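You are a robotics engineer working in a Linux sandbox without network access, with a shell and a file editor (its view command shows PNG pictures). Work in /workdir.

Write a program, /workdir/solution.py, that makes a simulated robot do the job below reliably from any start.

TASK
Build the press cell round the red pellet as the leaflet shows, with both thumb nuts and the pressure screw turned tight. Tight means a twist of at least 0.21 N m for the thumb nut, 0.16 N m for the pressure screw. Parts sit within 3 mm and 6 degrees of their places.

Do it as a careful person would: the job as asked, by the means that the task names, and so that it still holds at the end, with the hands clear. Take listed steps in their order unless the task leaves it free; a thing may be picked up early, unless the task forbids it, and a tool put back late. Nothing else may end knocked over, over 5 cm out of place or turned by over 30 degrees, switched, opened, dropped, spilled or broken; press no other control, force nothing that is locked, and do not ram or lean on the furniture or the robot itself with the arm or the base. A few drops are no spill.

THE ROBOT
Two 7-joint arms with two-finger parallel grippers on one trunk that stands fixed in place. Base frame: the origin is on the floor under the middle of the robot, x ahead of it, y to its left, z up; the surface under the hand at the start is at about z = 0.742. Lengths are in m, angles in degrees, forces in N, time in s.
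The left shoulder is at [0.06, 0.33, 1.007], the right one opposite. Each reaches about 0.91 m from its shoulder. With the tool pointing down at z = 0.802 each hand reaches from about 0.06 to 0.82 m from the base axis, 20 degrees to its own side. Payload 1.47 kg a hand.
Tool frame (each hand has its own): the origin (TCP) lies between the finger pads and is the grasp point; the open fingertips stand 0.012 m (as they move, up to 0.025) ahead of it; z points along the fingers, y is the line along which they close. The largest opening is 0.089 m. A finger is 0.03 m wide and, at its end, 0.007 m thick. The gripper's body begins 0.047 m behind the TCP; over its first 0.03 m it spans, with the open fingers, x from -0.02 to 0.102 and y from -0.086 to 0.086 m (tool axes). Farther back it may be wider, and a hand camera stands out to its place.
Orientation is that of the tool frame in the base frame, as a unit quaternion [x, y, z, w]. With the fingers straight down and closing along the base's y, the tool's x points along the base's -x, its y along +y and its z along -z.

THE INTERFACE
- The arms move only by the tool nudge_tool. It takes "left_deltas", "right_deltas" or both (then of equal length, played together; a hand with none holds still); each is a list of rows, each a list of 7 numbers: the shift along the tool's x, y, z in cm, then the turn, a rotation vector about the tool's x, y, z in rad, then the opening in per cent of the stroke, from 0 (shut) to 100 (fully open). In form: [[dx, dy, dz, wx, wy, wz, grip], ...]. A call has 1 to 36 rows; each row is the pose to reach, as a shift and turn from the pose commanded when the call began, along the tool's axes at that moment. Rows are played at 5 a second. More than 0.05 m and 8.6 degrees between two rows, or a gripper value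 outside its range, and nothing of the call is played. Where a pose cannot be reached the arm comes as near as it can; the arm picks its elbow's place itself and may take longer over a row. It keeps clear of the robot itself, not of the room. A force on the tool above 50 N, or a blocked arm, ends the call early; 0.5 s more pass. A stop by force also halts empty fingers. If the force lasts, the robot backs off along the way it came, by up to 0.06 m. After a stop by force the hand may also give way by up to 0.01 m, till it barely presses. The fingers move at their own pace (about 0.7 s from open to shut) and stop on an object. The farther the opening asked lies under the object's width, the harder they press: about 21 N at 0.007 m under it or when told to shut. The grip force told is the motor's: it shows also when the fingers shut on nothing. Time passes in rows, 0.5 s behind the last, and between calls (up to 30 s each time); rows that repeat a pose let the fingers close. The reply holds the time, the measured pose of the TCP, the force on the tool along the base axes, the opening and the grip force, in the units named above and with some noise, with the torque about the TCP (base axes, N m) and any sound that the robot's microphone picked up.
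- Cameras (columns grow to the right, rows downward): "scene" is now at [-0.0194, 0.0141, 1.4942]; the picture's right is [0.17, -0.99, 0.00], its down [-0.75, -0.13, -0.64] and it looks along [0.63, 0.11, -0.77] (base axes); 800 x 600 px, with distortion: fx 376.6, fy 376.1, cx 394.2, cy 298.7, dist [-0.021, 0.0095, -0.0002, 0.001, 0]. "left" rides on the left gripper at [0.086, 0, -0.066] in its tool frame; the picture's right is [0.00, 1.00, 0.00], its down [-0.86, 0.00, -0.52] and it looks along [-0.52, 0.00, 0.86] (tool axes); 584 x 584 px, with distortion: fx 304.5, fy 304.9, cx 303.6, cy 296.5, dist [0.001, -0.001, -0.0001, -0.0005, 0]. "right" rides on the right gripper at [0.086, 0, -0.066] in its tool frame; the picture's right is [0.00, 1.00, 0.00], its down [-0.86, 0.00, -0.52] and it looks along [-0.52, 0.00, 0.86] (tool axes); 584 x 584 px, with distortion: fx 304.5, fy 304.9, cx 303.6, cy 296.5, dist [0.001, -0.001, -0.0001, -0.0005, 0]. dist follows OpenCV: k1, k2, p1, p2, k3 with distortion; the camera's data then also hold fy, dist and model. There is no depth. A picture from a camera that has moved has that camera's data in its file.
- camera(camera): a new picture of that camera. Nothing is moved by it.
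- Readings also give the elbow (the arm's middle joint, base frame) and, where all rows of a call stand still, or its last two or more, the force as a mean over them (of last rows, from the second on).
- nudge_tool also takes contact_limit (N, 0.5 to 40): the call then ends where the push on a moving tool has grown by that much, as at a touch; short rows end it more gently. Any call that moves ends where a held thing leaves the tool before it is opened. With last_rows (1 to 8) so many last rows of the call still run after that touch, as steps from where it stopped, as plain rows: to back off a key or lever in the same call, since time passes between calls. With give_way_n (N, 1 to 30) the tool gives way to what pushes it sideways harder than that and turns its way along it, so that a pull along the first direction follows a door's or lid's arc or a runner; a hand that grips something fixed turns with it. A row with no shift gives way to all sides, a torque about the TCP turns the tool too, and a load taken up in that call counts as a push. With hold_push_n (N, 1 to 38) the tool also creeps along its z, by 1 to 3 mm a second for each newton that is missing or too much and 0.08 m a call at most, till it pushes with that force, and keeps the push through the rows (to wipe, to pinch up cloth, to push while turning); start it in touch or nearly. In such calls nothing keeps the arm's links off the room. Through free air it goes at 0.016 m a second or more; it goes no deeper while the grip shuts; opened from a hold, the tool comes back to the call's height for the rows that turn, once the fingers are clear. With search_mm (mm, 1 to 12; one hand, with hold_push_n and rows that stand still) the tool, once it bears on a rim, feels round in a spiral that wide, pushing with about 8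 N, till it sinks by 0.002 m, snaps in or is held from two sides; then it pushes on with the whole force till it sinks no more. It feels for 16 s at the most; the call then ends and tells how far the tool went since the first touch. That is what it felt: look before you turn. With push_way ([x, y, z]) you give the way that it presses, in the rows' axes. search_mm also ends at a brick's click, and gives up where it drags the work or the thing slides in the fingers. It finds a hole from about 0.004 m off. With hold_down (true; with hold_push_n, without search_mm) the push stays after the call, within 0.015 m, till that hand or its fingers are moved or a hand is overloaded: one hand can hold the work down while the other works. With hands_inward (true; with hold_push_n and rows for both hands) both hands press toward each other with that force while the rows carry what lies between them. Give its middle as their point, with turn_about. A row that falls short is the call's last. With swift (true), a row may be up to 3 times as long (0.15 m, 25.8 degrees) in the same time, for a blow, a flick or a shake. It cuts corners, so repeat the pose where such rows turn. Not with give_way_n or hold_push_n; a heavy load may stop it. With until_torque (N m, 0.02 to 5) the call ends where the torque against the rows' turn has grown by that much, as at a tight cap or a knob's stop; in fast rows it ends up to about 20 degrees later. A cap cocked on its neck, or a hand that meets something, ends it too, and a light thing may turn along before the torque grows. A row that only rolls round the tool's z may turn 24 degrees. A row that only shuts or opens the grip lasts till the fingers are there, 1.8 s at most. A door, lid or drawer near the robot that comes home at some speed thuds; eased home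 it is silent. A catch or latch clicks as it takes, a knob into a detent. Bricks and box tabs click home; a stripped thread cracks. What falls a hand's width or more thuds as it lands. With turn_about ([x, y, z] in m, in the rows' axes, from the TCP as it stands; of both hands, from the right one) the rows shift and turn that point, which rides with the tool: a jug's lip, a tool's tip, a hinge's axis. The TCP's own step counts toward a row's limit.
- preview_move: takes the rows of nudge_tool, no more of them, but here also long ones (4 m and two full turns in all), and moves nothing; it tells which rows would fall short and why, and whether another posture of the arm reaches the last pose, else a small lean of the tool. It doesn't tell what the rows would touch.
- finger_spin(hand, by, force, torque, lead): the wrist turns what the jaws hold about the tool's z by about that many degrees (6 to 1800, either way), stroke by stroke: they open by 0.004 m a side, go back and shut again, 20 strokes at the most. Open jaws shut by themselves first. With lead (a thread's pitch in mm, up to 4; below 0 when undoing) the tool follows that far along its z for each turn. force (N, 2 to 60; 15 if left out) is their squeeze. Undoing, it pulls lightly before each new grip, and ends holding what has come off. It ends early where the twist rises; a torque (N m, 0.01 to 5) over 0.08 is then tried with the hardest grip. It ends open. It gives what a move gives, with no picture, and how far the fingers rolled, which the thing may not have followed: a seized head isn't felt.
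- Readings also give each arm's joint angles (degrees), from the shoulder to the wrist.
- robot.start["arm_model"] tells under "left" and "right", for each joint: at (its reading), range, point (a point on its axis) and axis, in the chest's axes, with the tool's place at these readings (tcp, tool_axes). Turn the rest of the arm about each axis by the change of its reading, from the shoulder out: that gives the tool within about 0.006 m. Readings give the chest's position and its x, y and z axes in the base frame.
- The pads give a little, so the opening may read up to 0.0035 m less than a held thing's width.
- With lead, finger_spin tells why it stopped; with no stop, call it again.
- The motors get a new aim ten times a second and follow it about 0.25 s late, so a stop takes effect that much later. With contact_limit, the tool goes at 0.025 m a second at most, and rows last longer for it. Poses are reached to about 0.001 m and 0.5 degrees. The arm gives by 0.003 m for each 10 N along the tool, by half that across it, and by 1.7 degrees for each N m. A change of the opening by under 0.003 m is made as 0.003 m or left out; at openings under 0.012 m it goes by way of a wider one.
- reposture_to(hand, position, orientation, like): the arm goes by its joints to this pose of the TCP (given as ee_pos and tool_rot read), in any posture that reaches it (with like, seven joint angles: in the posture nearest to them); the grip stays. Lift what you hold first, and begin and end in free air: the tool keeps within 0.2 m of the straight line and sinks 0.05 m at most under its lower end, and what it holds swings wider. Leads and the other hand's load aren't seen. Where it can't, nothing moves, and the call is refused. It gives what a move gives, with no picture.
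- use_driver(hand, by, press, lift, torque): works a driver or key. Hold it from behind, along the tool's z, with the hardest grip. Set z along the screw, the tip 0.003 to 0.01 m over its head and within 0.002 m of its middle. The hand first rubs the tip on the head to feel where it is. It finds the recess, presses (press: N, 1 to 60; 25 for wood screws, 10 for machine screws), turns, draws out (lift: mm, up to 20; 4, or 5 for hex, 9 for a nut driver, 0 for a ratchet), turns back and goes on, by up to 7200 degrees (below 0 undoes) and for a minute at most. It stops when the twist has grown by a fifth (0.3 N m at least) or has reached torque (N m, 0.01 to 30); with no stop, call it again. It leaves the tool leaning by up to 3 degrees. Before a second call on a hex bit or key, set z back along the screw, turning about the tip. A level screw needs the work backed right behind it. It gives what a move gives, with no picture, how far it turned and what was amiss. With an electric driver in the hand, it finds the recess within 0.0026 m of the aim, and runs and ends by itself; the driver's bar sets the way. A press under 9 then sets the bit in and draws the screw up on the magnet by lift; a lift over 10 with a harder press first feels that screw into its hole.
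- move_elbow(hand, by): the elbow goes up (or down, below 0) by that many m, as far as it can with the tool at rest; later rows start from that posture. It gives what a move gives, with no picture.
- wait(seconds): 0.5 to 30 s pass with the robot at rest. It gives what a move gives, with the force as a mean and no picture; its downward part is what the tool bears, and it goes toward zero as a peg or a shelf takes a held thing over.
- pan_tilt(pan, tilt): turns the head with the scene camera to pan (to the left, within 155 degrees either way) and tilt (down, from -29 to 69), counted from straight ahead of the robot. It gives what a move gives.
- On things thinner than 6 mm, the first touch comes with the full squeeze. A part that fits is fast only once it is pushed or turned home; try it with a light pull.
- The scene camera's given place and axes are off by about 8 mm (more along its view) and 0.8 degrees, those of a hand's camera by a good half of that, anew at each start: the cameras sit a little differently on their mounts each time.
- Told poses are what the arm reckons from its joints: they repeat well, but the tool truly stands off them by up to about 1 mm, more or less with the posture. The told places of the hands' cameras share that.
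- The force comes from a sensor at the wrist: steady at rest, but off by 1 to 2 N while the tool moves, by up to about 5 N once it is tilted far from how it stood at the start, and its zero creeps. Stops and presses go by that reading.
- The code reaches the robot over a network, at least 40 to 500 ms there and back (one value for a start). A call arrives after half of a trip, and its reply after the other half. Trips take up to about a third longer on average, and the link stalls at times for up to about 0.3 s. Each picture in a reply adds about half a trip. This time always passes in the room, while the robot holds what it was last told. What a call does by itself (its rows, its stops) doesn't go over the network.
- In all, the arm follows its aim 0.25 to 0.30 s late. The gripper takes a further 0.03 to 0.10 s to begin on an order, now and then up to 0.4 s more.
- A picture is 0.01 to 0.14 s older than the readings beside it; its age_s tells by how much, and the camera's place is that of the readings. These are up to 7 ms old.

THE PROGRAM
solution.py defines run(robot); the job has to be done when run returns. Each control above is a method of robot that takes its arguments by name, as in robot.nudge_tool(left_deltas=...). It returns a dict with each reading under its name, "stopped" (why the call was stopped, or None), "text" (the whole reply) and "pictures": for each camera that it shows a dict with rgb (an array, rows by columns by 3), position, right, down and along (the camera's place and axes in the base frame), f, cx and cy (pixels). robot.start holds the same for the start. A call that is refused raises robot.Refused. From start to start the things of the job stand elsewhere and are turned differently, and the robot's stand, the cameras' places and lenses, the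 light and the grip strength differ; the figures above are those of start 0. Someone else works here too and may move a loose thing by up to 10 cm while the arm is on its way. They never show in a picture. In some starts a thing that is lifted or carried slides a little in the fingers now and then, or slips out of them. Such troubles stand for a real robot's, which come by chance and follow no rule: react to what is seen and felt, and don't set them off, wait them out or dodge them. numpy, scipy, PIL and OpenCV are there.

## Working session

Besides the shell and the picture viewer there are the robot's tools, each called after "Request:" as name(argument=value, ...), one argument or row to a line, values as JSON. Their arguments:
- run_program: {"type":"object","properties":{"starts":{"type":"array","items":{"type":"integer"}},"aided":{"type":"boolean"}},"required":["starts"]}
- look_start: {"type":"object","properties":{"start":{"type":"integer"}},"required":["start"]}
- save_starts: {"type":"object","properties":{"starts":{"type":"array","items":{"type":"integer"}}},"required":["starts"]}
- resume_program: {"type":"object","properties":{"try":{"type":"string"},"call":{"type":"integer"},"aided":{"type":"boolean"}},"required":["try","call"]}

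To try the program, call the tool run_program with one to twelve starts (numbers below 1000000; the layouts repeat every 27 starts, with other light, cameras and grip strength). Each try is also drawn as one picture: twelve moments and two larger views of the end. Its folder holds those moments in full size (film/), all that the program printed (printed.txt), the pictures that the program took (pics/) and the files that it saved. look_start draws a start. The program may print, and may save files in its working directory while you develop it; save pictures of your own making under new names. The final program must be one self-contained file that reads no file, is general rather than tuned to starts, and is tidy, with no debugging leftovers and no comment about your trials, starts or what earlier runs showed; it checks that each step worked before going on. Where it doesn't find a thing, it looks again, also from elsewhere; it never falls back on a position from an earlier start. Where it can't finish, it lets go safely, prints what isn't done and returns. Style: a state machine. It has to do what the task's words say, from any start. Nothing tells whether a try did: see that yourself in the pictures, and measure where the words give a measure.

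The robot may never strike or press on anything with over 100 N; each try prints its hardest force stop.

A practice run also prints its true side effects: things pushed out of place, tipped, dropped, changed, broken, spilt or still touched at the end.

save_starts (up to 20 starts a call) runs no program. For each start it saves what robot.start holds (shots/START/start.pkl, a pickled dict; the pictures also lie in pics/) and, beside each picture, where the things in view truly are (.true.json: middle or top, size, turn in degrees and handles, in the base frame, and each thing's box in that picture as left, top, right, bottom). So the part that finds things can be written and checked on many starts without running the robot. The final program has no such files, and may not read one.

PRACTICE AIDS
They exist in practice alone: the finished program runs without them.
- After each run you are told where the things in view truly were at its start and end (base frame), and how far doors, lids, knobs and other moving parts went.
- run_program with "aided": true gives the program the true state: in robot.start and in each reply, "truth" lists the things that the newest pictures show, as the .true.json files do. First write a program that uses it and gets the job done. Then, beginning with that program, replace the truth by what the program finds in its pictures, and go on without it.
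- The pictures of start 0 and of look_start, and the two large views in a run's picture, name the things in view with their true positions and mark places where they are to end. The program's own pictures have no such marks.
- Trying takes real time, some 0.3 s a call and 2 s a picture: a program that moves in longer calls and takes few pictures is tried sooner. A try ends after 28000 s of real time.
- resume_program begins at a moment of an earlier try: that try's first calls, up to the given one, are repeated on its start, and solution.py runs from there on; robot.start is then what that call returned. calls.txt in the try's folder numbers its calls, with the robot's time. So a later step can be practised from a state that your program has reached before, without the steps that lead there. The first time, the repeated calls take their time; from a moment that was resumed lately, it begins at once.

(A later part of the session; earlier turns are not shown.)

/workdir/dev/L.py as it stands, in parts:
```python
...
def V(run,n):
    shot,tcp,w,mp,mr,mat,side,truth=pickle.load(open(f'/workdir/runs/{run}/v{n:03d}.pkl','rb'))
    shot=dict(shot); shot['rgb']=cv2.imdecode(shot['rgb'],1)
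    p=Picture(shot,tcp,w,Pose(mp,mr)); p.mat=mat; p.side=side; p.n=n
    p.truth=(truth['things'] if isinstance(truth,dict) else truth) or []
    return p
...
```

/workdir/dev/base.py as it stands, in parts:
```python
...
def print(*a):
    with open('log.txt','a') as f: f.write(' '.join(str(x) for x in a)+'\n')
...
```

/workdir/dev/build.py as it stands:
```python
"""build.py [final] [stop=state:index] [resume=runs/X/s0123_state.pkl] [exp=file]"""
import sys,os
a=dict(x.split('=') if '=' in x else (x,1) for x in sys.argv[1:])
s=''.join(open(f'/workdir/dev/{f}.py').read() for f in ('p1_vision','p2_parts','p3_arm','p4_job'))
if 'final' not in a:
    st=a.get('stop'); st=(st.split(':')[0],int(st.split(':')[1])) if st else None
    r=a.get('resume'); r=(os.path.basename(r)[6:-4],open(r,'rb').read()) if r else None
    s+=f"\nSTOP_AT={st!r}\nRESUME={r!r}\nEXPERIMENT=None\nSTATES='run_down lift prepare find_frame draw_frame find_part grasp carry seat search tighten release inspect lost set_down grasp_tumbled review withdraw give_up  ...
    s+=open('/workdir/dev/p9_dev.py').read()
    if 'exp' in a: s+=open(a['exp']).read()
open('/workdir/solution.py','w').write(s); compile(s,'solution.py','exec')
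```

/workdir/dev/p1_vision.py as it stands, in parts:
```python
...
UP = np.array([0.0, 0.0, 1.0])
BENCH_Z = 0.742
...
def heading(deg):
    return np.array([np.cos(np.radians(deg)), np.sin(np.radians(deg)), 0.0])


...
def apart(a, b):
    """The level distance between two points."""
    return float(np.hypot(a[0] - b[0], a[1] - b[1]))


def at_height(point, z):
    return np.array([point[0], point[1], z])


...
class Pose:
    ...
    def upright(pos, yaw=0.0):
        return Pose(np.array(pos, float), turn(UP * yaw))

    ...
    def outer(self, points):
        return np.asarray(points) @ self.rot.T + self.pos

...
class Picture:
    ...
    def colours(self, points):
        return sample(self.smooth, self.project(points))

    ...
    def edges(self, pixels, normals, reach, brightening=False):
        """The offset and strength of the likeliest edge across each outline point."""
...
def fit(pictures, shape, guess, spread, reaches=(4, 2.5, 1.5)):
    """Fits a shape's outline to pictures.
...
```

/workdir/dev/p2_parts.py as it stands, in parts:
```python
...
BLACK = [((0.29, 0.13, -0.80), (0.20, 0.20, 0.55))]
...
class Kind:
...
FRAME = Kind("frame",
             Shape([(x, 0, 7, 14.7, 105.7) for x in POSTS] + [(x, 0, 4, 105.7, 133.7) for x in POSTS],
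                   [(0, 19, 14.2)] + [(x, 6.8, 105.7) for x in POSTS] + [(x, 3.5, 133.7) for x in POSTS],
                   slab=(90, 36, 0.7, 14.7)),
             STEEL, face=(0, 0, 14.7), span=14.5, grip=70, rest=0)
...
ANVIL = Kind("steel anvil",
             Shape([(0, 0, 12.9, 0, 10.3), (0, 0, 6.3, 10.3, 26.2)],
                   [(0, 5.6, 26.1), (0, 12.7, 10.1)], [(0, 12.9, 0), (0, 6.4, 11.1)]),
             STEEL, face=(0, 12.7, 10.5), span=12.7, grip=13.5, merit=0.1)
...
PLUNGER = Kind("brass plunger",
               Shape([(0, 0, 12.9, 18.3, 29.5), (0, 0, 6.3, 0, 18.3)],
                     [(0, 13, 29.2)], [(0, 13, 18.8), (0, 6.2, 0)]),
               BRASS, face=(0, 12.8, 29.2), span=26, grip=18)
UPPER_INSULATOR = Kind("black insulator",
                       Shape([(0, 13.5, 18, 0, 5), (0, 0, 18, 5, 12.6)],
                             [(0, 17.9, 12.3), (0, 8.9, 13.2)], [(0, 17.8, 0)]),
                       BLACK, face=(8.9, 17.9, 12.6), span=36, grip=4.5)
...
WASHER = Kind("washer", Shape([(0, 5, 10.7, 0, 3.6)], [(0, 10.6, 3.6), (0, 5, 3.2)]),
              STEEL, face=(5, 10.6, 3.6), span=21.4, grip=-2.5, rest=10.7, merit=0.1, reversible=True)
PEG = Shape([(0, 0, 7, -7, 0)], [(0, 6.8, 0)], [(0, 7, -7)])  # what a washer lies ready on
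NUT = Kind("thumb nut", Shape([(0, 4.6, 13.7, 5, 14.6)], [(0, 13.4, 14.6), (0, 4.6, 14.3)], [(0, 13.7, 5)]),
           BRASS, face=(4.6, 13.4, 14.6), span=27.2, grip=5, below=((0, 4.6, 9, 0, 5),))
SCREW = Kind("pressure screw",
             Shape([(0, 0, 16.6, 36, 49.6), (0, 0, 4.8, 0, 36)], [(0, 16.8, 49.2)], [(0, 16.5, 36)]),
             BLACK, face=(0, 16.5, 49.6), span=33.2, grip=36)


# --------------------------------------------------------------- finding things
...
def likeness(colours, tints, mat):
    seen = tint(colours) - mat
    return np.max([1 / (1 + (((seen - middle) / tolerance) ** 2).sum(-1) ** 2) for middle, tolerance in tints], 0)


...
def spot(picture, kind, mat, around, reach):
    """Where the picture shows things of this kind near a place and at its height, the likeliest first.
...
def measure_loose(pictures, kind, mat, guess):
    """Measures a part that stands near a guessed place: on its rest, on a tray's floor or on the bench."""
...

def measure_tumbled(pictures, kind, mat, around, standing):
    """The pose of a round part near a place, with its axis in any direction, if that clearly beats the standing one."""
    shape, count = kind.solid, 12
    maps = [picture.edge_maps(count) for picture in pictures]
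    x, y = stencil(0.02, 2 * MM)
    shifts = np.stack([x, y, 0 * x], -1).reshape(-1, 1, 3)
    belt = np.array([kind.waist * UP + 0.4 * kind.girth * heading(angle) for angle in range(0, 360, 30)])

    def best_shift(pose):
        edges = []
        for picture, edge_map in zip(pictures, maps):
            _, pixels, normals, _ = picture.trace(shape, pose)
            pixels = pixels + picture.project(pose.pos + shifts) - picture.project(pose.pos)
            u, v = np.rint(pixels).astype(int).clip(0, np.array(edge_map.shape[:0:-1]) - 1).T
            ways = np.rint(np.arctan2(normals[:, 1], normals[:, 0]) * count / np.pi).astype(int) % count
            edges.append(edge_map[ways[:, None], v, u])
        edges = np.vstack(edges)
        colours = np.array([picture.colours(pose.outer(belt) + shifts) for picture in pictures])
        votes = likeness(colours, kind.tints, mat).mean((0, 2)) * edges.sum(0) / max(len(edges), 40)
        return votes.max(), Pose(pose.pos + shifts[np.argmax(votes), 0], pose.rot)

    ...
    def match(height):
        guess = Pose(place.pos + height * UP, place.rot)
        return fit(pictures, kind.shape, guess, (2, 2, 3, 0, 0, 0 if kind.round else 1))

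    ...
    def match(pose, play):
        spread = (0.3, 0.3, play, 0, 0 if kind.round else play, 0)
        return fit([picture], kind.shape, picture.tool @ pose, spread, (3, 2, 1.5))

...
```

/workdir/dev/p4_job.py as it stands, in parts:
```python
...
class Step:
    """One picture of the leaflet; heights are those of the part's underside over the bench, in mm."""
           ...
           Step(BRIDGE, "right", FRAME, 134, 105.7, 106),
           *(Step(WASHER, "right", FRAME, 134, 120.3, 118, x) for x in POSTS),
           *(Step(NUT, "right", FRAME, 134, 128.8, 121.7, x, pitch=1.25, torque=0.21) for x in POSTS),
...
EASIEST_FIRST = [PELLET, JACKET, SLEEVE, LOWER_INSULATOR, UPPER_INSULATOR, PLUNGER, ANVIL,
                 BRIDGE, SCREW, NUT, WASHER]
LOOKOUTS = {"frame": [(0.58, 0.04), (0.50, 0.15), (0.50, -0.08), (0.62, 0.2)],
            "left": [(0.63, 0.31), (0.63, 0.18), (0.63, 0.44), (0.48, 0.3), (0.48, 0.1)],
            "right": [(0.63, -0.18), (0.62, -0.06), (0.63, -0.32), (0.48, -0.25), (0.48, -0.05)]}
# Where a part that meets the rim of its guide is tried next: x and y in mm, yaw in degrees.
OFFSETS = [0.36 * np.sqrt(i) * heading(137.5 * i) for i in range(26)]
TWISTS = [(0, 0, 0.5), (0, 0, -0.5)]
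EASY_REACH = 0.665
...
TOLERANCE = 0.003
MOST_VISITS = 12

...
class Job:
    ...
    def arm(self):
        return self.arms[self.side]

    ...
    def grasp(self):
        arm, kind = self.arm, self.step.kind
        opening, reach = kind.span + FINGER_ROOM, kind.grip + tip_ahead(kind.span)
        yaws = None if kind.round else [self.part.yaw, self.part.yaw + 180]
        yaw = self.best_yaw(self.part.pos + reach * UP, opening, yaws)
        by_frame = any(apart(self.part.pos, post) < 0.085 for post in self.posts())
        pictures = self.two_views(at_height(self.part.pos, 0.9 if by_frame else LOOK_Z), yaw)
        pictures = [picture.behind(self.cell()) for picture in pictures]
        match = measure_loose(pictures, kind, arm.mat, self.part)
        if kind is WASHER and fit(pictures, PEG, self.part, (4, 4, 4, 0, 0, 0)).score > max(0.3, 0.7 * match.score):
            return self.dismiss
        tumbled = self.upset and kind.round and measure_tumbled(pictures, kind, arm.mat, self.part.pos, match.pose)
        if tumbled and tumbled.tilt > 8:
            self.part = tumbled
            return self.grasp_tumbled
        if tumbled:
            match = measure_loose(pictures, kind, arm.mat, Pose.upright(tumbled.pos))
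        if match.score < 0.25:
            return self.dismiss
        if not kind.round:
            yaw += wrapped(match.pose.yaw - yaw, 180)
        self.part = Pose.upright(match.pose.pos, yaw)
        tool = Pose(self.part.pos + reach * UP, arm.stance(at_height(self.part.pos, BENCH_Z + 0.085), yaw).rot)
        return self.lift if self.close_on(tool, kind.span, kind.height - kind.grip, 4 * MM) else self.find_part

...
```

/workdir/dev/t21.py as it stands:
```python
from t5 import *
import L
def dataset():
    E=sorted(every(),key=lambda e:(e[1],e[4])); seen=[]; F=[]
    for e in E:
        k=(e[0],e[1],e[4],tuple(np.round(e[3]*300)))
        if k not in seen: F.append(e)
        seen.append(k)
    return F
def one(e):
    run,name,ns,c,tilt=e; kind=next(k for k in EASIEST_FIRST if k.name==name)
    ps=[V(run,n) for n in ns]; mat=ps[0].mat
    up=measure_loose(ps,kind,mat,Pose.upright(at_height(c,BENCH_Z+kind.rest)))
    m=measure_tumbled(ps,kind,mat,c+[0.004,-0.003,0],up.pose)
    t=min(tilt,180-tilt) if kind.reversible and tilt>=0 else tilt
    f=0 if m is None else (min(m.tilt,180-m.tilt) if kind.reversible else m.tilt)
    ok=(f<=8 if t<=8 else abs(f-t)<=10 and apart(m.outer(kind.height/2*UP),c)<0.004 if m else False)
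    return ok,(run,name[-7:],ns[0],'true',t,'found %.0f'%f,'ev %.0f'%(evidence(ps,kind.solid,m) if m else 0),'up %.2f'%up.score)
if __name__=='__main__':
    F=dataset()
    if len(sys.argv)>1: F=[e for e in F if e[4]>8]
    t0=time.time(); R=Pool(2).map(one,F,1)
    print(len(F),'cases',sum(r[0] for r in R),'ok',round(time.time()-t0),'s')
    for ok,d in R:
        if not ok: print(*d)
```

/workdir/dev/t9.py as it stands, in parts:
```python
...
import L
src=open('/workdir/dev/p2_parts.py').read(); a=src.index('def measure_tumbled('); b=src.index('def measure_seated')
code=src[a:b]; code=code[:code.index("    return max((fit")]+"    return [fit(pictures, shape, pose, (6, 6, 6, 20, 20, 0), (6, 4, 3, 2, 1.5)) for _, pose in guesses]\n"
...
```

```bash
cd /workdir/dev; python3 - <<'E'
s=open('p2_parts.py').read()
old=s[s.index("    belt = np.array([kind.waist"):s.index("    def best_shift")]
new='''    belts = np.array([[(foot + top) / 2 * UP + 0.6 * radius * heading(angle) for angle in range(0, 360, 45)]
                      for _, _, radius, foot, top in shape.tubes])

'''
s=s.replace(old,new)
old=s[s.index("        colours = np.array([picture.colours(pose.outer(belt)"):s.index("        return votes.max(), Pose(")]
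new='''        colours = np.array([picture.colours(pose.outer(belts) + shifts[:, None]) for picture in pictures])
        votes = likeness(colours, kind.tints, mat).mean((0, 3)).min(1) * edges.sum(0) / max(len(edges), 40)
'''
s=s.replace(old,new)
open('p2_parts.py','w').write(s)
E
timeout 570 python3 t21.py t
```

```text
77 cases 65 ok 73 s
023_start3 plunger 15 true 33 found 0 ev 0 up 0.27
023_start3 e screw 60 true 42 found 37 ev 66 up -0.01
023_start8 e screw 64 true 43 found 34 ev 233 up -0.31
025_start28 e screw 318 true 70 found 52 ev 122 up -0.25
023_start16 e screw 60 true 180 found 146 ev 40 up -0.26
023_start11 umb nut 84 true 32 found 1 ev 256 up 0.15
024_start26 washer 118 true 20 found 0 ev 0 up 0.74
027_start33 washer 130 true 20 found 0 ev 0 up 0.60
027_start33 washer 126 true 21 found 0 ev 0 up 0.53
023_start3 washer 67 true 27 found 0 ev 0 up 0.55
026_start30 washer 109 true 31 found 0 ev 0 up 0.76
023_start8 washer 85 true 22 found 0 ev 0 up 0.47
```

```bash
cd /workdir/dev; sed -i 's/.mean((0, 3)).min(1) \* edges/.mean((0, 2, 3)) * edges/' p2_parts.py; timeout 570 python3 t21.py t
```

```text
77 cases 68 ok 86 s
023_start3 e screw 60 true 42 found 38 ev 62 up -0.01
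025_start28 e screw 318 true 70 found 52 ev 109 up -0.25
023_start11 umb nut 84 true 32 found 1 ev 256 up 0.15
024_start26 washer 118 true 20 found 0 ev 0 up 0.74
027_start33 washer 130 true 20 found 0 ev 0 up 0.60
027_start33 washer 126 true 21 found 0 ev 0 up 0.53
023_start3 washer 67 true 27 found 0 ev 0 up 0.55
026_start30 washer 109 true 31 found 0 ev 0 up 0.76
023_start8 washer 85 true 22 found 0 ev 0 up 0.47
```

```bash
cd /workdir/dev; timeout 580 python3 t21.py; grep -c . ../runs/027_start32/log.txt; grep -n -E "LOOSE" ../runs/02[0-2]_*/log.txt | awk '{for(i=1;i<=NF;i++) if($i=="score") print $(i+1), $0}' | sort -n | head -12 | cut -c1-170
```

```text
204 cases 190 ok 198 s
024_start27 plunger 104 true -1 found 33 ev 171 up -0.24
024_start28 plunger 67 true -1 found 99 ev 14 up -0.08
027_start32 plunger 82 true -1 found 177 ev 139 up -0.27
027_start32 plunger 85 true -1 found 34 ev 189 up 0.40
027_start32 plunger 89 true -1 found 33 ev 184 up 0.41
023_start3 e screw 60 true 42 found 38 ev 62 up -0.01
025_start28 e screw 318 true 70 found 52 ev 109 up -0.25
023_start11 umb nut 84 true 32 found 1 ev 256 up 0.15
024_start26 washer 118 true 20 found 0 ev 0 up 0.74
027_start33 washer 130 true 20 found 0 ev 0 up 0.60
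027_start33 washer 126 true 21 found 0 ev 0 up 0.53
023_start3 washer 67 true 27 found 0 ev 0 up 0.55
026_start30 washer 109 true 31 found 0 ev 0 up 0.76
023_start8 washer 85 true 22 found 0 ev 0 up 0.47
1010
```

```bash
cd /workdir/dev; cat > t22.py <<'E'
from t21 import *
def one(e):
    run,name,ns,c,tilt=e; kind=next(k for k in EASIEST_FIRST if k.name==name)
    twins=[k for k in (SCREW,NUT,WASHER) if k.tints is kind.tints and k is not kind and kind in (PLUNGER,ANVIL,UPPER_INSULATOR)]
    if not twins: return
    ps=[V(run,n) for n in ns]; mat=ps[0].mat
    up=measure_loose(ps,kind,mat,Pose.upright(at_height(c,BENCH_Z+kind.rest)))
    out=[]
    for tw in twins:
        for g in spot(ps[-1],tw,mat,at_height(c,BENCH_Z+tw.rest),0.02):
            m=measure_loose(ps,tw,mat,g); out.append((round(m.score,2),round(1000*apart(m.pose.pos,c))))
    return run,name[-7:],ns[0],tilt,round(up.score,2),out
if __name__=='__main__':
    for r in Pool(2).map(one,dataset(),1):
        if r and (r[-1] or r[3]<0): print(*r)
E
timeout 580 python3 t22.py
```

```text
023_start3 sulator 53 0 0.89 [(0.09, 22)]
023_start8 sulator 57 0 0.89 [(0.09, 21)]
023_start11 sulator 53 0 0.86 [(0.1, 21)]
023_start16 sulator 53 0 0.9 [(0.23, 22)]
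024_start26 sulator 95 0 0.88 [(0.16, 21)]
025_start27 sulator 103 0 0.83 [(0.15, 20)]
026_start29 sulator 80 0 0.87 [(0.1, 23)]
026_start30 sulator 87 0 0.87 [(0.12, 22)]
027_start31 sulator 93 0 0.9 [(0.15, 23)]
027_start33 sulator 95 0 0.83 [(0.15, 23)]
024_start27 plunger 71 -1 -0.08 []
024_start27 plunger 77 -1 -0.22 []
024_start27 plunger 82 -1 -0.16 []
024_start27 plunger 88 -1 -0.3 []
024_start27 plunger 94 -1 -0.3 []
024_start27 plunger 101 -1 0.07 []
024_start27 plunger 104 -1 -0.24 [(0.84, 7)]
024_start28 plunger 67 -1 -0.08 []
024_start28 plunger 81 -1 -0.1 []
024_start28 plunger 85 -1 -0.1 []
024_start28 plunger 90 -1 -0.0 []
024_start28 plunger 94 -1 -0.01 []
024_start28 plunger 101 -1 -0.27 []
025_start27 plunger 66 -1 -0.14 []
025_start27 plunger 71 -1 -0.13 []
027_start32 plunger 82 -1 -0.27 [(0.86, 6)]
027_start32 plunger 85 -1 0.4 [(0.74, 1)]
027_start32 plunger 89 -1 0.41 [(0.78, 1)]
```

```bash
cd /workdir/dev; python3 - <<'E'
s=open('p2_parts.py').read()
s=s.replace('''             BLACK, face=(0, 16.5, 49.6), span=33.2, grip=36)
''','''             BLACK, face=(0, 16.5, 49.6), span=33.2, grip=36)
TWINS = {ANVIL: WASHER, PLUNGER: NUT, UPPER_INSULATOR: SCREW}  # alike in colour and girth
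''')
s=s.replace('''def measure_tumbled(''','''def is_lookalike(pictures, kind, mat, guess, score):
    """Whether what stands near a guessed place matches an empty peg or a twin, rather than a part of this kind."""
    if kind is WASHER:
        return fit(pictures, PEG, guess, (4, 4, 4, 0, 0, 0)).score > max(0.3, 0.7 * score)
    twin = TWINS.get(kind)
    poses = spot(pictures[-1], twin, mat, at_height(guess.pos, BENCH_Z + twin.rest), 0.02) if twin else []
    matches = (measure_loose(pictures, twin, mat, pose) for pose in poses)
    return any(match.score > max(0.5, score) and apart(match.pose.pos, guess.pos) < 0.02 for match in matches)


def measure_tumbled(''')
open('p2_parts.py','w').write(s)
s=open('p4_job.py').read()
s=s.replace('''        if kind is WASHER and fit(pictures, PEG, self.part, (4, 4, 4, 0, 0, 0)).score > max(0.3, 0.7 * match.score):
''','''        if is_lookalike(pictures, kind, arm.mat, self.part, match.score):
''')
s=s.replace("MOST_VISITS = 12","MOST_VISITS = 20")
open('p4_job.py','w').write(s)
E
cd ..; for r in runs/02[3-7]_*; do grep -v "FIT other" $r/log.txt | awk -v r=$r '/^LIFT washer/{l=$0; h=""} /LOOSE washer/{lo=$0} /held/{h=$0} /HOLD washer/{hh=hh" | "$4" "$5" "$6" "$7" "$8" "$9" "$10" "$11" "$12" "$13} /^LOST washer|^SEAT washer|^FORCED drop washer/{if(l){print r, substr(lo,16,50), h, "->", $1,$2,$3; l=""}}' ; done | cut -c1-200
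```

```text
runs/024_start26 [114, 115] [ 683.6 -168.3  752.7] yaw0.0 score 0.9   held [ 0.1 -0.  22.4] [0. 0. 0.] -> FORCED drop washer
runs/024_start26 [125, 126] [ 689.5 -228.9  752.7] yaw0.0 score 0.8   held [-0.3  0.  22.3] [ 0. -0.  0.] -> SEAT washer c511
runs/024_start26 [134, 135] [ 752.7 -224.4  745.7] yaw0.0 score 0.7   held [-0.4 -0.  25.6] [ 0. -0.  0.] -> FORCED drop washer
runs/024_start26 [138, 139] [ 748.5 -205.6  745.7] yaw0.0 score 0.9   held [-0.1  0.  25.7] [0.  0.2 0. ] -> SEAT washer c560
runs/025_start27 [124, 125] [ 647.6 -172.5  752.7] yaw0.0 score 0.7   held [-0.5 -0.  22.6] [0.  0.1 0. ] -> FORCED drop washer
runs/025_start28 [128, 129] [ 643.1 -169.8  752.7] yaw0.0 score 0.8   held [-0.3  0.  22.7] [0. 0. 0.] -> FORCED drop washer
runs/025_start28 [132, 133] [ 643.1 -108.5  752.7] yaw0.0 score 0.7   held [ 0.3 -0.  22.5] [ 0.  -0.5  0. ] -> SEAT washer c609
runs/025_start28 [141, 142] [ 635.  -197.2  745.7] yaw0.0 score 0.7   held [-0.9 -0.  25.6] [ 0.  -0.1  0. ] -> FORCED drop washer
runs/025_start28 [160, 161] [ 632.3 -182.3  745.7] yaw0.0 score 0.7   held [ 0.2 -0.  25.5] [0. 0. 0.] -> SEAT washer c736
runs/026_start29 [98, 99] [634.5 -97.7 752.7] yaw0.0 score 0.77 tru   held [ 0.3 -0.  22.3] [0.  0.1 0. ] -> FORCED drop washer
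runs/026_start29 [102, 103] [ 633.6 -159.5  752.7] yaw0.0 score 0.8   held [ 0.1  0.  23. ] [0.  0.2 0. ] -> SEAT washer c424
runs/026_start29 [111, 112] [619.3 -87.6 745.7] yaw0.0 score 0.74 t   held [ 0.6 -0.  25.6] [ 0. -0.  0.] -> FORCED drop washer
runs/026_start29 [139, 140] [ 695.4 -161.5  745.7] yaw0.0 score 0.7   held [ 0.3  0.  25.5] [0. 0. 0.] -> SEAT washer c599
runs/026_start30 [105, 106] [ 643.5 -120.3  752.7] yaw0.0 score 0.7   held [ 0.2  0.  22.6] [ 0.  -0.1  0. ] -> FORCED drop washer
runs/026_start30 [112, 113] [644.1 -59.  752.7] yaw0.0 score 0.76 t   held [ 0.2  0.  22.7] [ 0.  -0.1  0. ] -> SEAT washer c497
runs/026_start30 [122, 123] [ 705.3 -119.8  745.7] yaw0.0 score 0.7   held [-0.3 -0.  25.6] [0.  0.1 0. ] -> FORCED drop washer
runs/026_start30 [126, 127] [ 704.9 -106.5  745.7] yaw0.0 score 0.5       | stopped in row 4 (right hand): the held thing left the tool; the commanded pose is now the measured one -> LOST washer c553
runs/027_start29 [111, 112] [ 633.5 -158.5  752.7] yaw0.0 score 0.8   held [-0.2 -0.  21.8] [0. 0. 0.] -> FORCED drop washer
runs/027_start29 [115, 116] [634.6 -97.6 752.7] yaw0.0 score 0.82 t   held [-1.1 -0.  22.6] [0.  0.6 0. ] -> SEAT washer c482
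runs/027_start29 [124, 125] [ 648.  -143.2  745.7] yaw0.0 score 0.8   held [-0.2  0.  25.6] [ 0.  -0.1  0. ] -> FORCED drop washer
runs/027_start29 [128, 129] [ 649.  -149.6  745.7] yaw0.0 score 0.8   held [-0.3 -0.  25.5] [0.  0.1 0. ] -> SEAT washer c531
runs/027_start31 [111, 112] [691.  -47.7 752.7] yaw0.0 score 0.78 t   held [-0.  -0.  22.2] [ 0. -0.  0.] -> FORCED drop washer
runs/027_start31 [115, 116] [667.6 -33.7 745.7] yaw0.0 score 0.74 t       | stopped in row 16 (right hand): the held thing left the tool; the commanded pose is now the measured one -> LOST washer c501
runs/027_start31 [119, 120] [ 690.7 -110.   752.7] yaw0.0 score 0.9   held [-0.2 -0.  22.4] [0. 0. 0.] -> SEAT washer c525
runs/027_start33 [113, 114] [ 686.9 -210.8  752.7] yaw0.0 score 0.9   held [-0.5 -0.  22.9] [0. 0. 0.] -> FORCED drop washer
runs/027_start33 [117, 118] [ 693.6 -272.9  752.7] yaw0.0 score 0.8   held [ 0.2 -0.  23. ] [ 0.  -0.3  0. ] -> SEAT washer c506
runs/027_start33 [126, 127] [ 696.1 -197.8  745.7] yaw0.0 score 0.5   held [ 0.5 -0.  25.3] [ 0.  -0.3  0. ] -> FORCED drop washer
runs/027_start33 [130, 131] [ 695.6 -196.3  752.7] yaw0.0 score 0.6   held [ 0.  -0.  22.6] [ 0.  -0.2  0. ] -> SEAT washer c559
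```

```bash
cd /workdir; grep -v "FIT other" runs/026_start30/log.txt | grep -n -B3 -A22 "LOOSE washer \[126" | cut -c1-210; grep -v "FIT other" runs/027_start31/log.txt | grep -A22 "LOOSE washer \[115" | cut -c1-210
```

```text
851-    pic 126 (c539)
852-    c540 t999 r 11  [ 702.8 -104.6  860.3] yaw-74.0 [ 0.1 -0.1] F [0.2, -0.7, -1.2] Mz 0.0 w 88.4 0.1 j [20, 50, -1, 61, 1, 69, -87] 
853-    pic 127 (c541)
854:  LOOSE washer [126, 127] [ 704.9 -106.5  745.7] yaw0.0 score 0.50 true ([704.0, -106.0, 748.0], 0)
855-  TUMBLED washer [126, 127] [ 705.1 -106.9  745.9] tilt 7 toward 119 score 0.46 true ([704.0, -106.0, 748.0], 0)
856-    c542 t1004 r 3 {'contact_limit': 10} [ 704.8 -107.4  782.2] yaw-73.4 [ 0.1 -0.1] F [0.1, -0.6, -0.8] Mz 0.0 w 33.3 0.1 j  
857-    c543 t1005 r 1  [ 705.4 -106.1  782.2] yaw-73.7 [ 0.1 -0.1] F [0.3, -0.6, -0.6] Mz -0.01 w 33.3 0.0 j  
858-    c544 t1008 r 9 {'contact_limit': 3.0} [ 705.3 -106.   770.8] yaw-73.9 [ 0.  -0.2] F [-0.1, -1.0, -0.6] Mz 0.0 w 33.3 0.2 j [19, 56, 0, 64, 0, 59, -87] stopped in row 9 (right hand): touch
859-    c545 t1010 r 3  [ 705.3 -105.9  771.3] yaw-73.9 [ 0. -0.] F [-0.2, -0.6, 0.2] Mz -0.01 w 21.1 28.1 j  
860-LIFT washer c545 t1010
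861-    pic 128 (c546)
862-  HOLD washer 128 was [-0.4 -0.  25.6] moved [0.  0.  0.2] lean -0.0->0.0 score 0.32 true (array([-0. , -0.4, 25.3]), 0)
863-    c547 t1012 r 4  [ 705.4 -106.1  800.7] yaw-73.9 [ 0.  -0.2] F [-0.1, -0.9, -1.3] Mz 0.0 w 21.1 28.2 j  
864-  held [-0.4 -0.  25.6] [0. 0. 0.]
865-CARRY washer c547 t1012
866-    c548 t1014 r 5  [ 705.4 -105.5  935.4] yaw-73.9 [ 0.  -0.2] F [-0.4, -0.6, -1.1] Mz 0.0 w 21.1 27.7 j  
867-    c549 t1018 r 18  [429.5   8.2 935.3] yaw-107.2 [-0.   0.3] F [0.0, -1.0, -1.2] Mz -0.01 w 21.1 28.3 j [38, 8, 5, 113, -1, 60, -30] 
868-    pic 129 (c550)
869-  HOLD washer 129 was [-0.4  0.  25.8] moved [-0.  -0.   0.2] lean -0.0->0.0 score 0.44 true (array([-1.3, -0.1, 25.3]), 0)
870-  FIT frame [129] [494.2  37.9 741.8] yaw-156.1 tilt0.0 d [-0.2 -0.6 -0.2] [ 0.   0.  -0.1] score 0.69 share 0.53
871-    c551 t1023 r 21  [431.1   9.1 936.9] yaw12.3 [-0.1  0.2] F [0.7, -0.8, -0.9] Mz -0.01 w 21.1 27.7 j [30, 8, 14, 112, -2, 60, -148] 
872-    pic 130 (c552)
873-    c553 t1025 r 11  [430.6   9.4 936.5] yaw-5.8 [-0.1  0.1] F [0.1, -0.5, -1.2] Mz -0.01 w 0.0 20.8 j [30, 8, 13, 112, -2, 60, -130] stopped in row 4 (right hand): the held thing left the tool
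874-      | heard: thud
875-      | stopped in row 4 (right hand): the held thing left the tool; the commanded pose is now the measured one
876-LOST washer c553 t1025
  LOOSE washer [115, 116] [667.6 -33.7 745.7] yaw0.0 score 0.74 true ([667.0, -33.0, 748.0], 180)
  TUMBLED washer [115, 116] [667.6 -33.7 745.7] tilt 0 toward 0 score 0 true ([667.0, -33.0, 748.0], 180)
    c493 t917 r 3 {'contact_limit': 10} [667.8 -33.4 782.6] yaw-4.0 [0.2 0.2] F [0.4, 0.6, 0.0] Mz -0.01 w 33.1 0.1 j  
    c494 t918 r 1  [667.6 -33.5 782.4] yaw-3.6 [ 0.2 -0.4] F [-0.1, 0.6, -0.2] Mz -0.01 w 33.1 0.1 j  
    c495 t919 r 2  [667.2 -33.9 782.1] yaw-4.0 [-0.3  0.1] F [0.0, 0.5, -0.3] Mz -0.02 w 33.1 0.0 j  
    c496 t921 r 9 {'contact_limit': 3.0} [667.6 -33.4 770.6] yaw-4.1 [-0.3  0.1] F [-0.2, 0.2, 0.2] Mz -0.01 w 33.1 0.1 j [21, 55, 9, 67, -8, 59, -146] stopped in row 9 (right hand): touch
    c497 t923 r 3  [667.8 -33.1 771.3] yaw-4.0 [-0.3  0.1] F [0.0, 1.3, 1.2] Mz -0.02 w 20.9 27.8 j  
LIFT washer c497 t923
    pic 117 (c498)
  HOLD washer 117 was [ 0.1 -0.  25.6] moved [ 0.  -0.   0.8] lean -0.1->-0.1 score 0.84 true (array([ 0.7,  0.2, 25.3]), 180)
    c499 t925 r 4  [667.  -33.9 800.3] yaw-4.0 [-0.3  0.1] F [-0.1, 0.0, -0.7] Mz -0.01 w 20.9 28.0 j  
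  held [ 0.1 -0.  25.6] [ 0.  -0.1  0. ]
CARRY washer c499 t925
    c500 t927 r 6  [667.2 -33.7 934.8] yaw-4.0 [-0.3  0.2] F [0.1, 0.4, -0.8] Mz 0.0 w 20.9 28.1 j  
    c501 t930 r 28  [529.5  -8.7 935.2] yaw-65.3 [ 0.2 -0.1] F [0.3, 0.5, -0.4] Mz -0.01 w 0.0 21.7 j [30, 20, 5, 96, -2, 64, -79] stopped in row 16 (right hand): the held thing left the tool
      | heard: thud
      | stopped in row 16 (right hand): the held thing left the tool; the commanded pose is now the measured one
LOST washer c501 t930
    c502 t932 r 3  [529.4  -8.8 935.2] yaw-65.3 [ 0.2 -0.1] F [0.2, 0.4, -0.5] Mz -0.01 w 88.7 0.0 j  
    c503 t936 r wait {'seconds': 3} [529.4  -8.8 935.2] yaw-65.3 [ 0.2 -0.1] F [0.4, 0.5, -0.7] Mz -0.01 w 88.7 0.0 j [30, 20, 5, 96, -2, 64, -79] 
FIND_PART washer c503 t936
    c504 t938 r 7  [529.3  -8.3 935.2] yaw-25.7 [-0.2 -0.2] F [-0.1, 0.3, -0.2] Mz -0.01 w 88.7 0.0 j  
    pic 118 (c505)
```

```bash
cd /workdir; for r in runs/01[0-9]_* runs/02[0-7]_*; do [ -f $r/log.txt ] || continue; grep -v "FIT other" $r/log.txt | awk -v r=$r '/^FORCED/{f=1} /^LOST/{if(!f)print r,$0; f=0} /^LIFT/{f=0} /HOLD/{ if (match($0,/moved \[[^]]*\]/)) { s=substr($0,RSTART+7,RLENGTH-8); n=split(s,a," "); if (a[3]>1.6||a[3]<-1.6) print r,"   slide",$2,$3,$4,a[3] } }'; done | cut -c6-100 | awk '{k=$1; if(k!=p){printf "\n%s:",k; p=k}; $1=""; printf "%s;",$0}' | cut -c1-400
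```

```text
017_start0: slide steel anvil 25 3.8; slide blue bridge 76 4.2; slide pressure screw 138 4.5;
019_start1: slide thumb nut 97 4.4;
019_start2: slide thumb nut 98 3.;
019_start3: slide steel anvil 25 2.2;
020_start7: slide black insulator 65 4.2; LOST thumb nut c419 t801; slide pressure screw 118 2.4;
021_start13: slide red pellet 51 1.9; slide blue bridge 73 3.7; slide pressure screw 115 5.5;
021_start15: slide black insulator 66 -2.2;
021_start16: slide blue bridge 73 -2.1; LOST thumb nut c420 t796;
021_start18: slide thumb nut 97 3.3;
021_start19: LOST steel anvil c90 t141; slide blue bridge 76 4.5;
021_start21: LOST blue jacket c172 t295; slide thumb nut 115 2.5;
022_start14: slide blue bridge 76 5.;
022_start17: slide blue bridge 74 3.; slide washer 90 was 1.7; slide thumb nut 102 2.; slide thumb nut 110 1.8; slide pressure screw 118 2.1;
022_start22: slide blue bridge 73 2.2; slide washer 81 was 1.8; slide washer 89 was 1.7; slide thumb nut 105 2.5; slide pressure screw 113 2.1;
022_start23: slide blue bridge 73 1.9;
022_start24: slide blue bridge 73 1.8;
022_start25: slide pressure screw 115 4.6;
025_start28: slide washer 162 was -3.1;
026_start29: slide thumb nut 175 6.2; slide thumb nut 176 3.7;
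026_start30: slide white insulator 18 1.7; slide brass plunger 63 1.8; slide black insulator 90 3.9; LOST washer c553 t1025;
027_start29: slide thumb nut 179 -2.;
027_start31: LOST washer c501 t930;
027_start33: LOST blue jacket c178 t302; slide washer 132 was 2.4; slide washer 133 was 5.9; slide washer 135 was 5.3;
```

```bash
cd /workdir/dev; python3 - <<'E'
s=open('p2_parts.py').read()
s=s.replace("span=21.4, grip=-2.5,","span=21.4, grip=-4,")
open('p2_parts.py','w').write(s)
s=open('p4_job.py').read()
s=s.replace('Step(WASHER, "right", FRAME, 134, 120.3, 118, x)','Step(WASHER, "right", FRAME, 134, 121, 118, x)')
old=s[s.index('LOOKOUTS = {'):s.index('# Where a part that meets')]
new='''LOOKOUTS = {"frame": [(0.58, 0.04), (0.50, 0.15), (0.50, -0.08), (0.62, 0.2)],
            "left": [(0.63, 0.31), (0.63, 0.18), (0.63, 0.44), (0.48, 0.3), (0.48, 0.1),
                     (0.6, -0.03), (0.38, 0.22), (0.48, 0.5)],
            "right": [(0.63, -0.18), (0.62, -0.06), (0.63, -0.32), (0.48, -0.25), (0.48, -0.05),
                      (0.6, 0.12), (0.38, -0.22), (0.55, -0.5)]}
'''
s=s.replace(old,new)
open('p4_job.py','w').write(s)
E
cd ..; python3 dev/build.py; cat dev/summ.py | head -30
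```

```text
"""summ.py RUNPREFIX : short digest of each try"""
import sys,glob,re,os
for d in sorted(sum((glob.glob(f'/workdir/runs/{a}*') for a in sys.argv[1:]),[])):
    if not os.path.exists(d+'/log.txt'): continue
    L=open(d+'/log.txt').read().split('\n'); out=[]; tries={}; states={}; cur=None; tw=[]; grip=[]
    for l in L:
        m=re.match(r'([A-Z_]+) (.*) c(\d+) t',l)
        if m:
            cur=m.group(1); states.setdefault(m.group(2),[]).append(cur)
            if cur in('LOST','GIVE_UP','SET_DOWN','GRASP_TUMBLED'): out.append(l)
            if cur=='TIGHTEN': tw.append([])
        if l.startswith('  TRY'):
            m=re.match(r'  TRY (.*) off.* h ([-\d.]+)',l); tries.setdefault(m.group(1),[]).append(m.group(2))
        if l.startswith('  HOLD'):
            m=re.search(r'moved \[(.*?)\]',l); v=[float(x) for x in m.group(1).split()]
            if max(map(abs,v))>1.2: out.append(l.replace('array','')[:170])
        if '|' in l and not re.search('fingers rolled|strokes|torque asked',l): out.append(l.strip()[:200])
        if cur=='TIGHTEN' and ' Mz ' in l: tw[-1].append(float(re.search(r'Mz ([-\d.]+)',l).group(1)))
        m=re.search(r' w 3[56]\.\d ([12]\d\.\d)',l)
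        if m: grip.append(float(m.group(1)))
        if l.startswith(('END','Traceback')): out.append(l)
    print('==',os.path.basename(d),'grip',round(sum(grip)/max(1,len(grip)),1),'twist',[(len(t),max(t)) for t in tw if t])
    print('  h:',' | '.join(k.split()[-1][:5]+' '+(','.join(v) if len(v)<4 else f'{len(v)}x {v[0]}..{v[-1]}') for k,v in tries.items()))
    from collections import Counter
    for k,v in states.items():
        n=2 if k in('washer','thumb nut') else 1
        c={a:b for a,b in Counter(v).items() if b>n+(a=='FIND_FRAME' and k.startswith('white')) or (a in('FIND_FRAME','DRAW_FRAME') and not k.startswith('white'))}
        if c: print('  rep',k,c)
    for o in out: print('  ',o)
```

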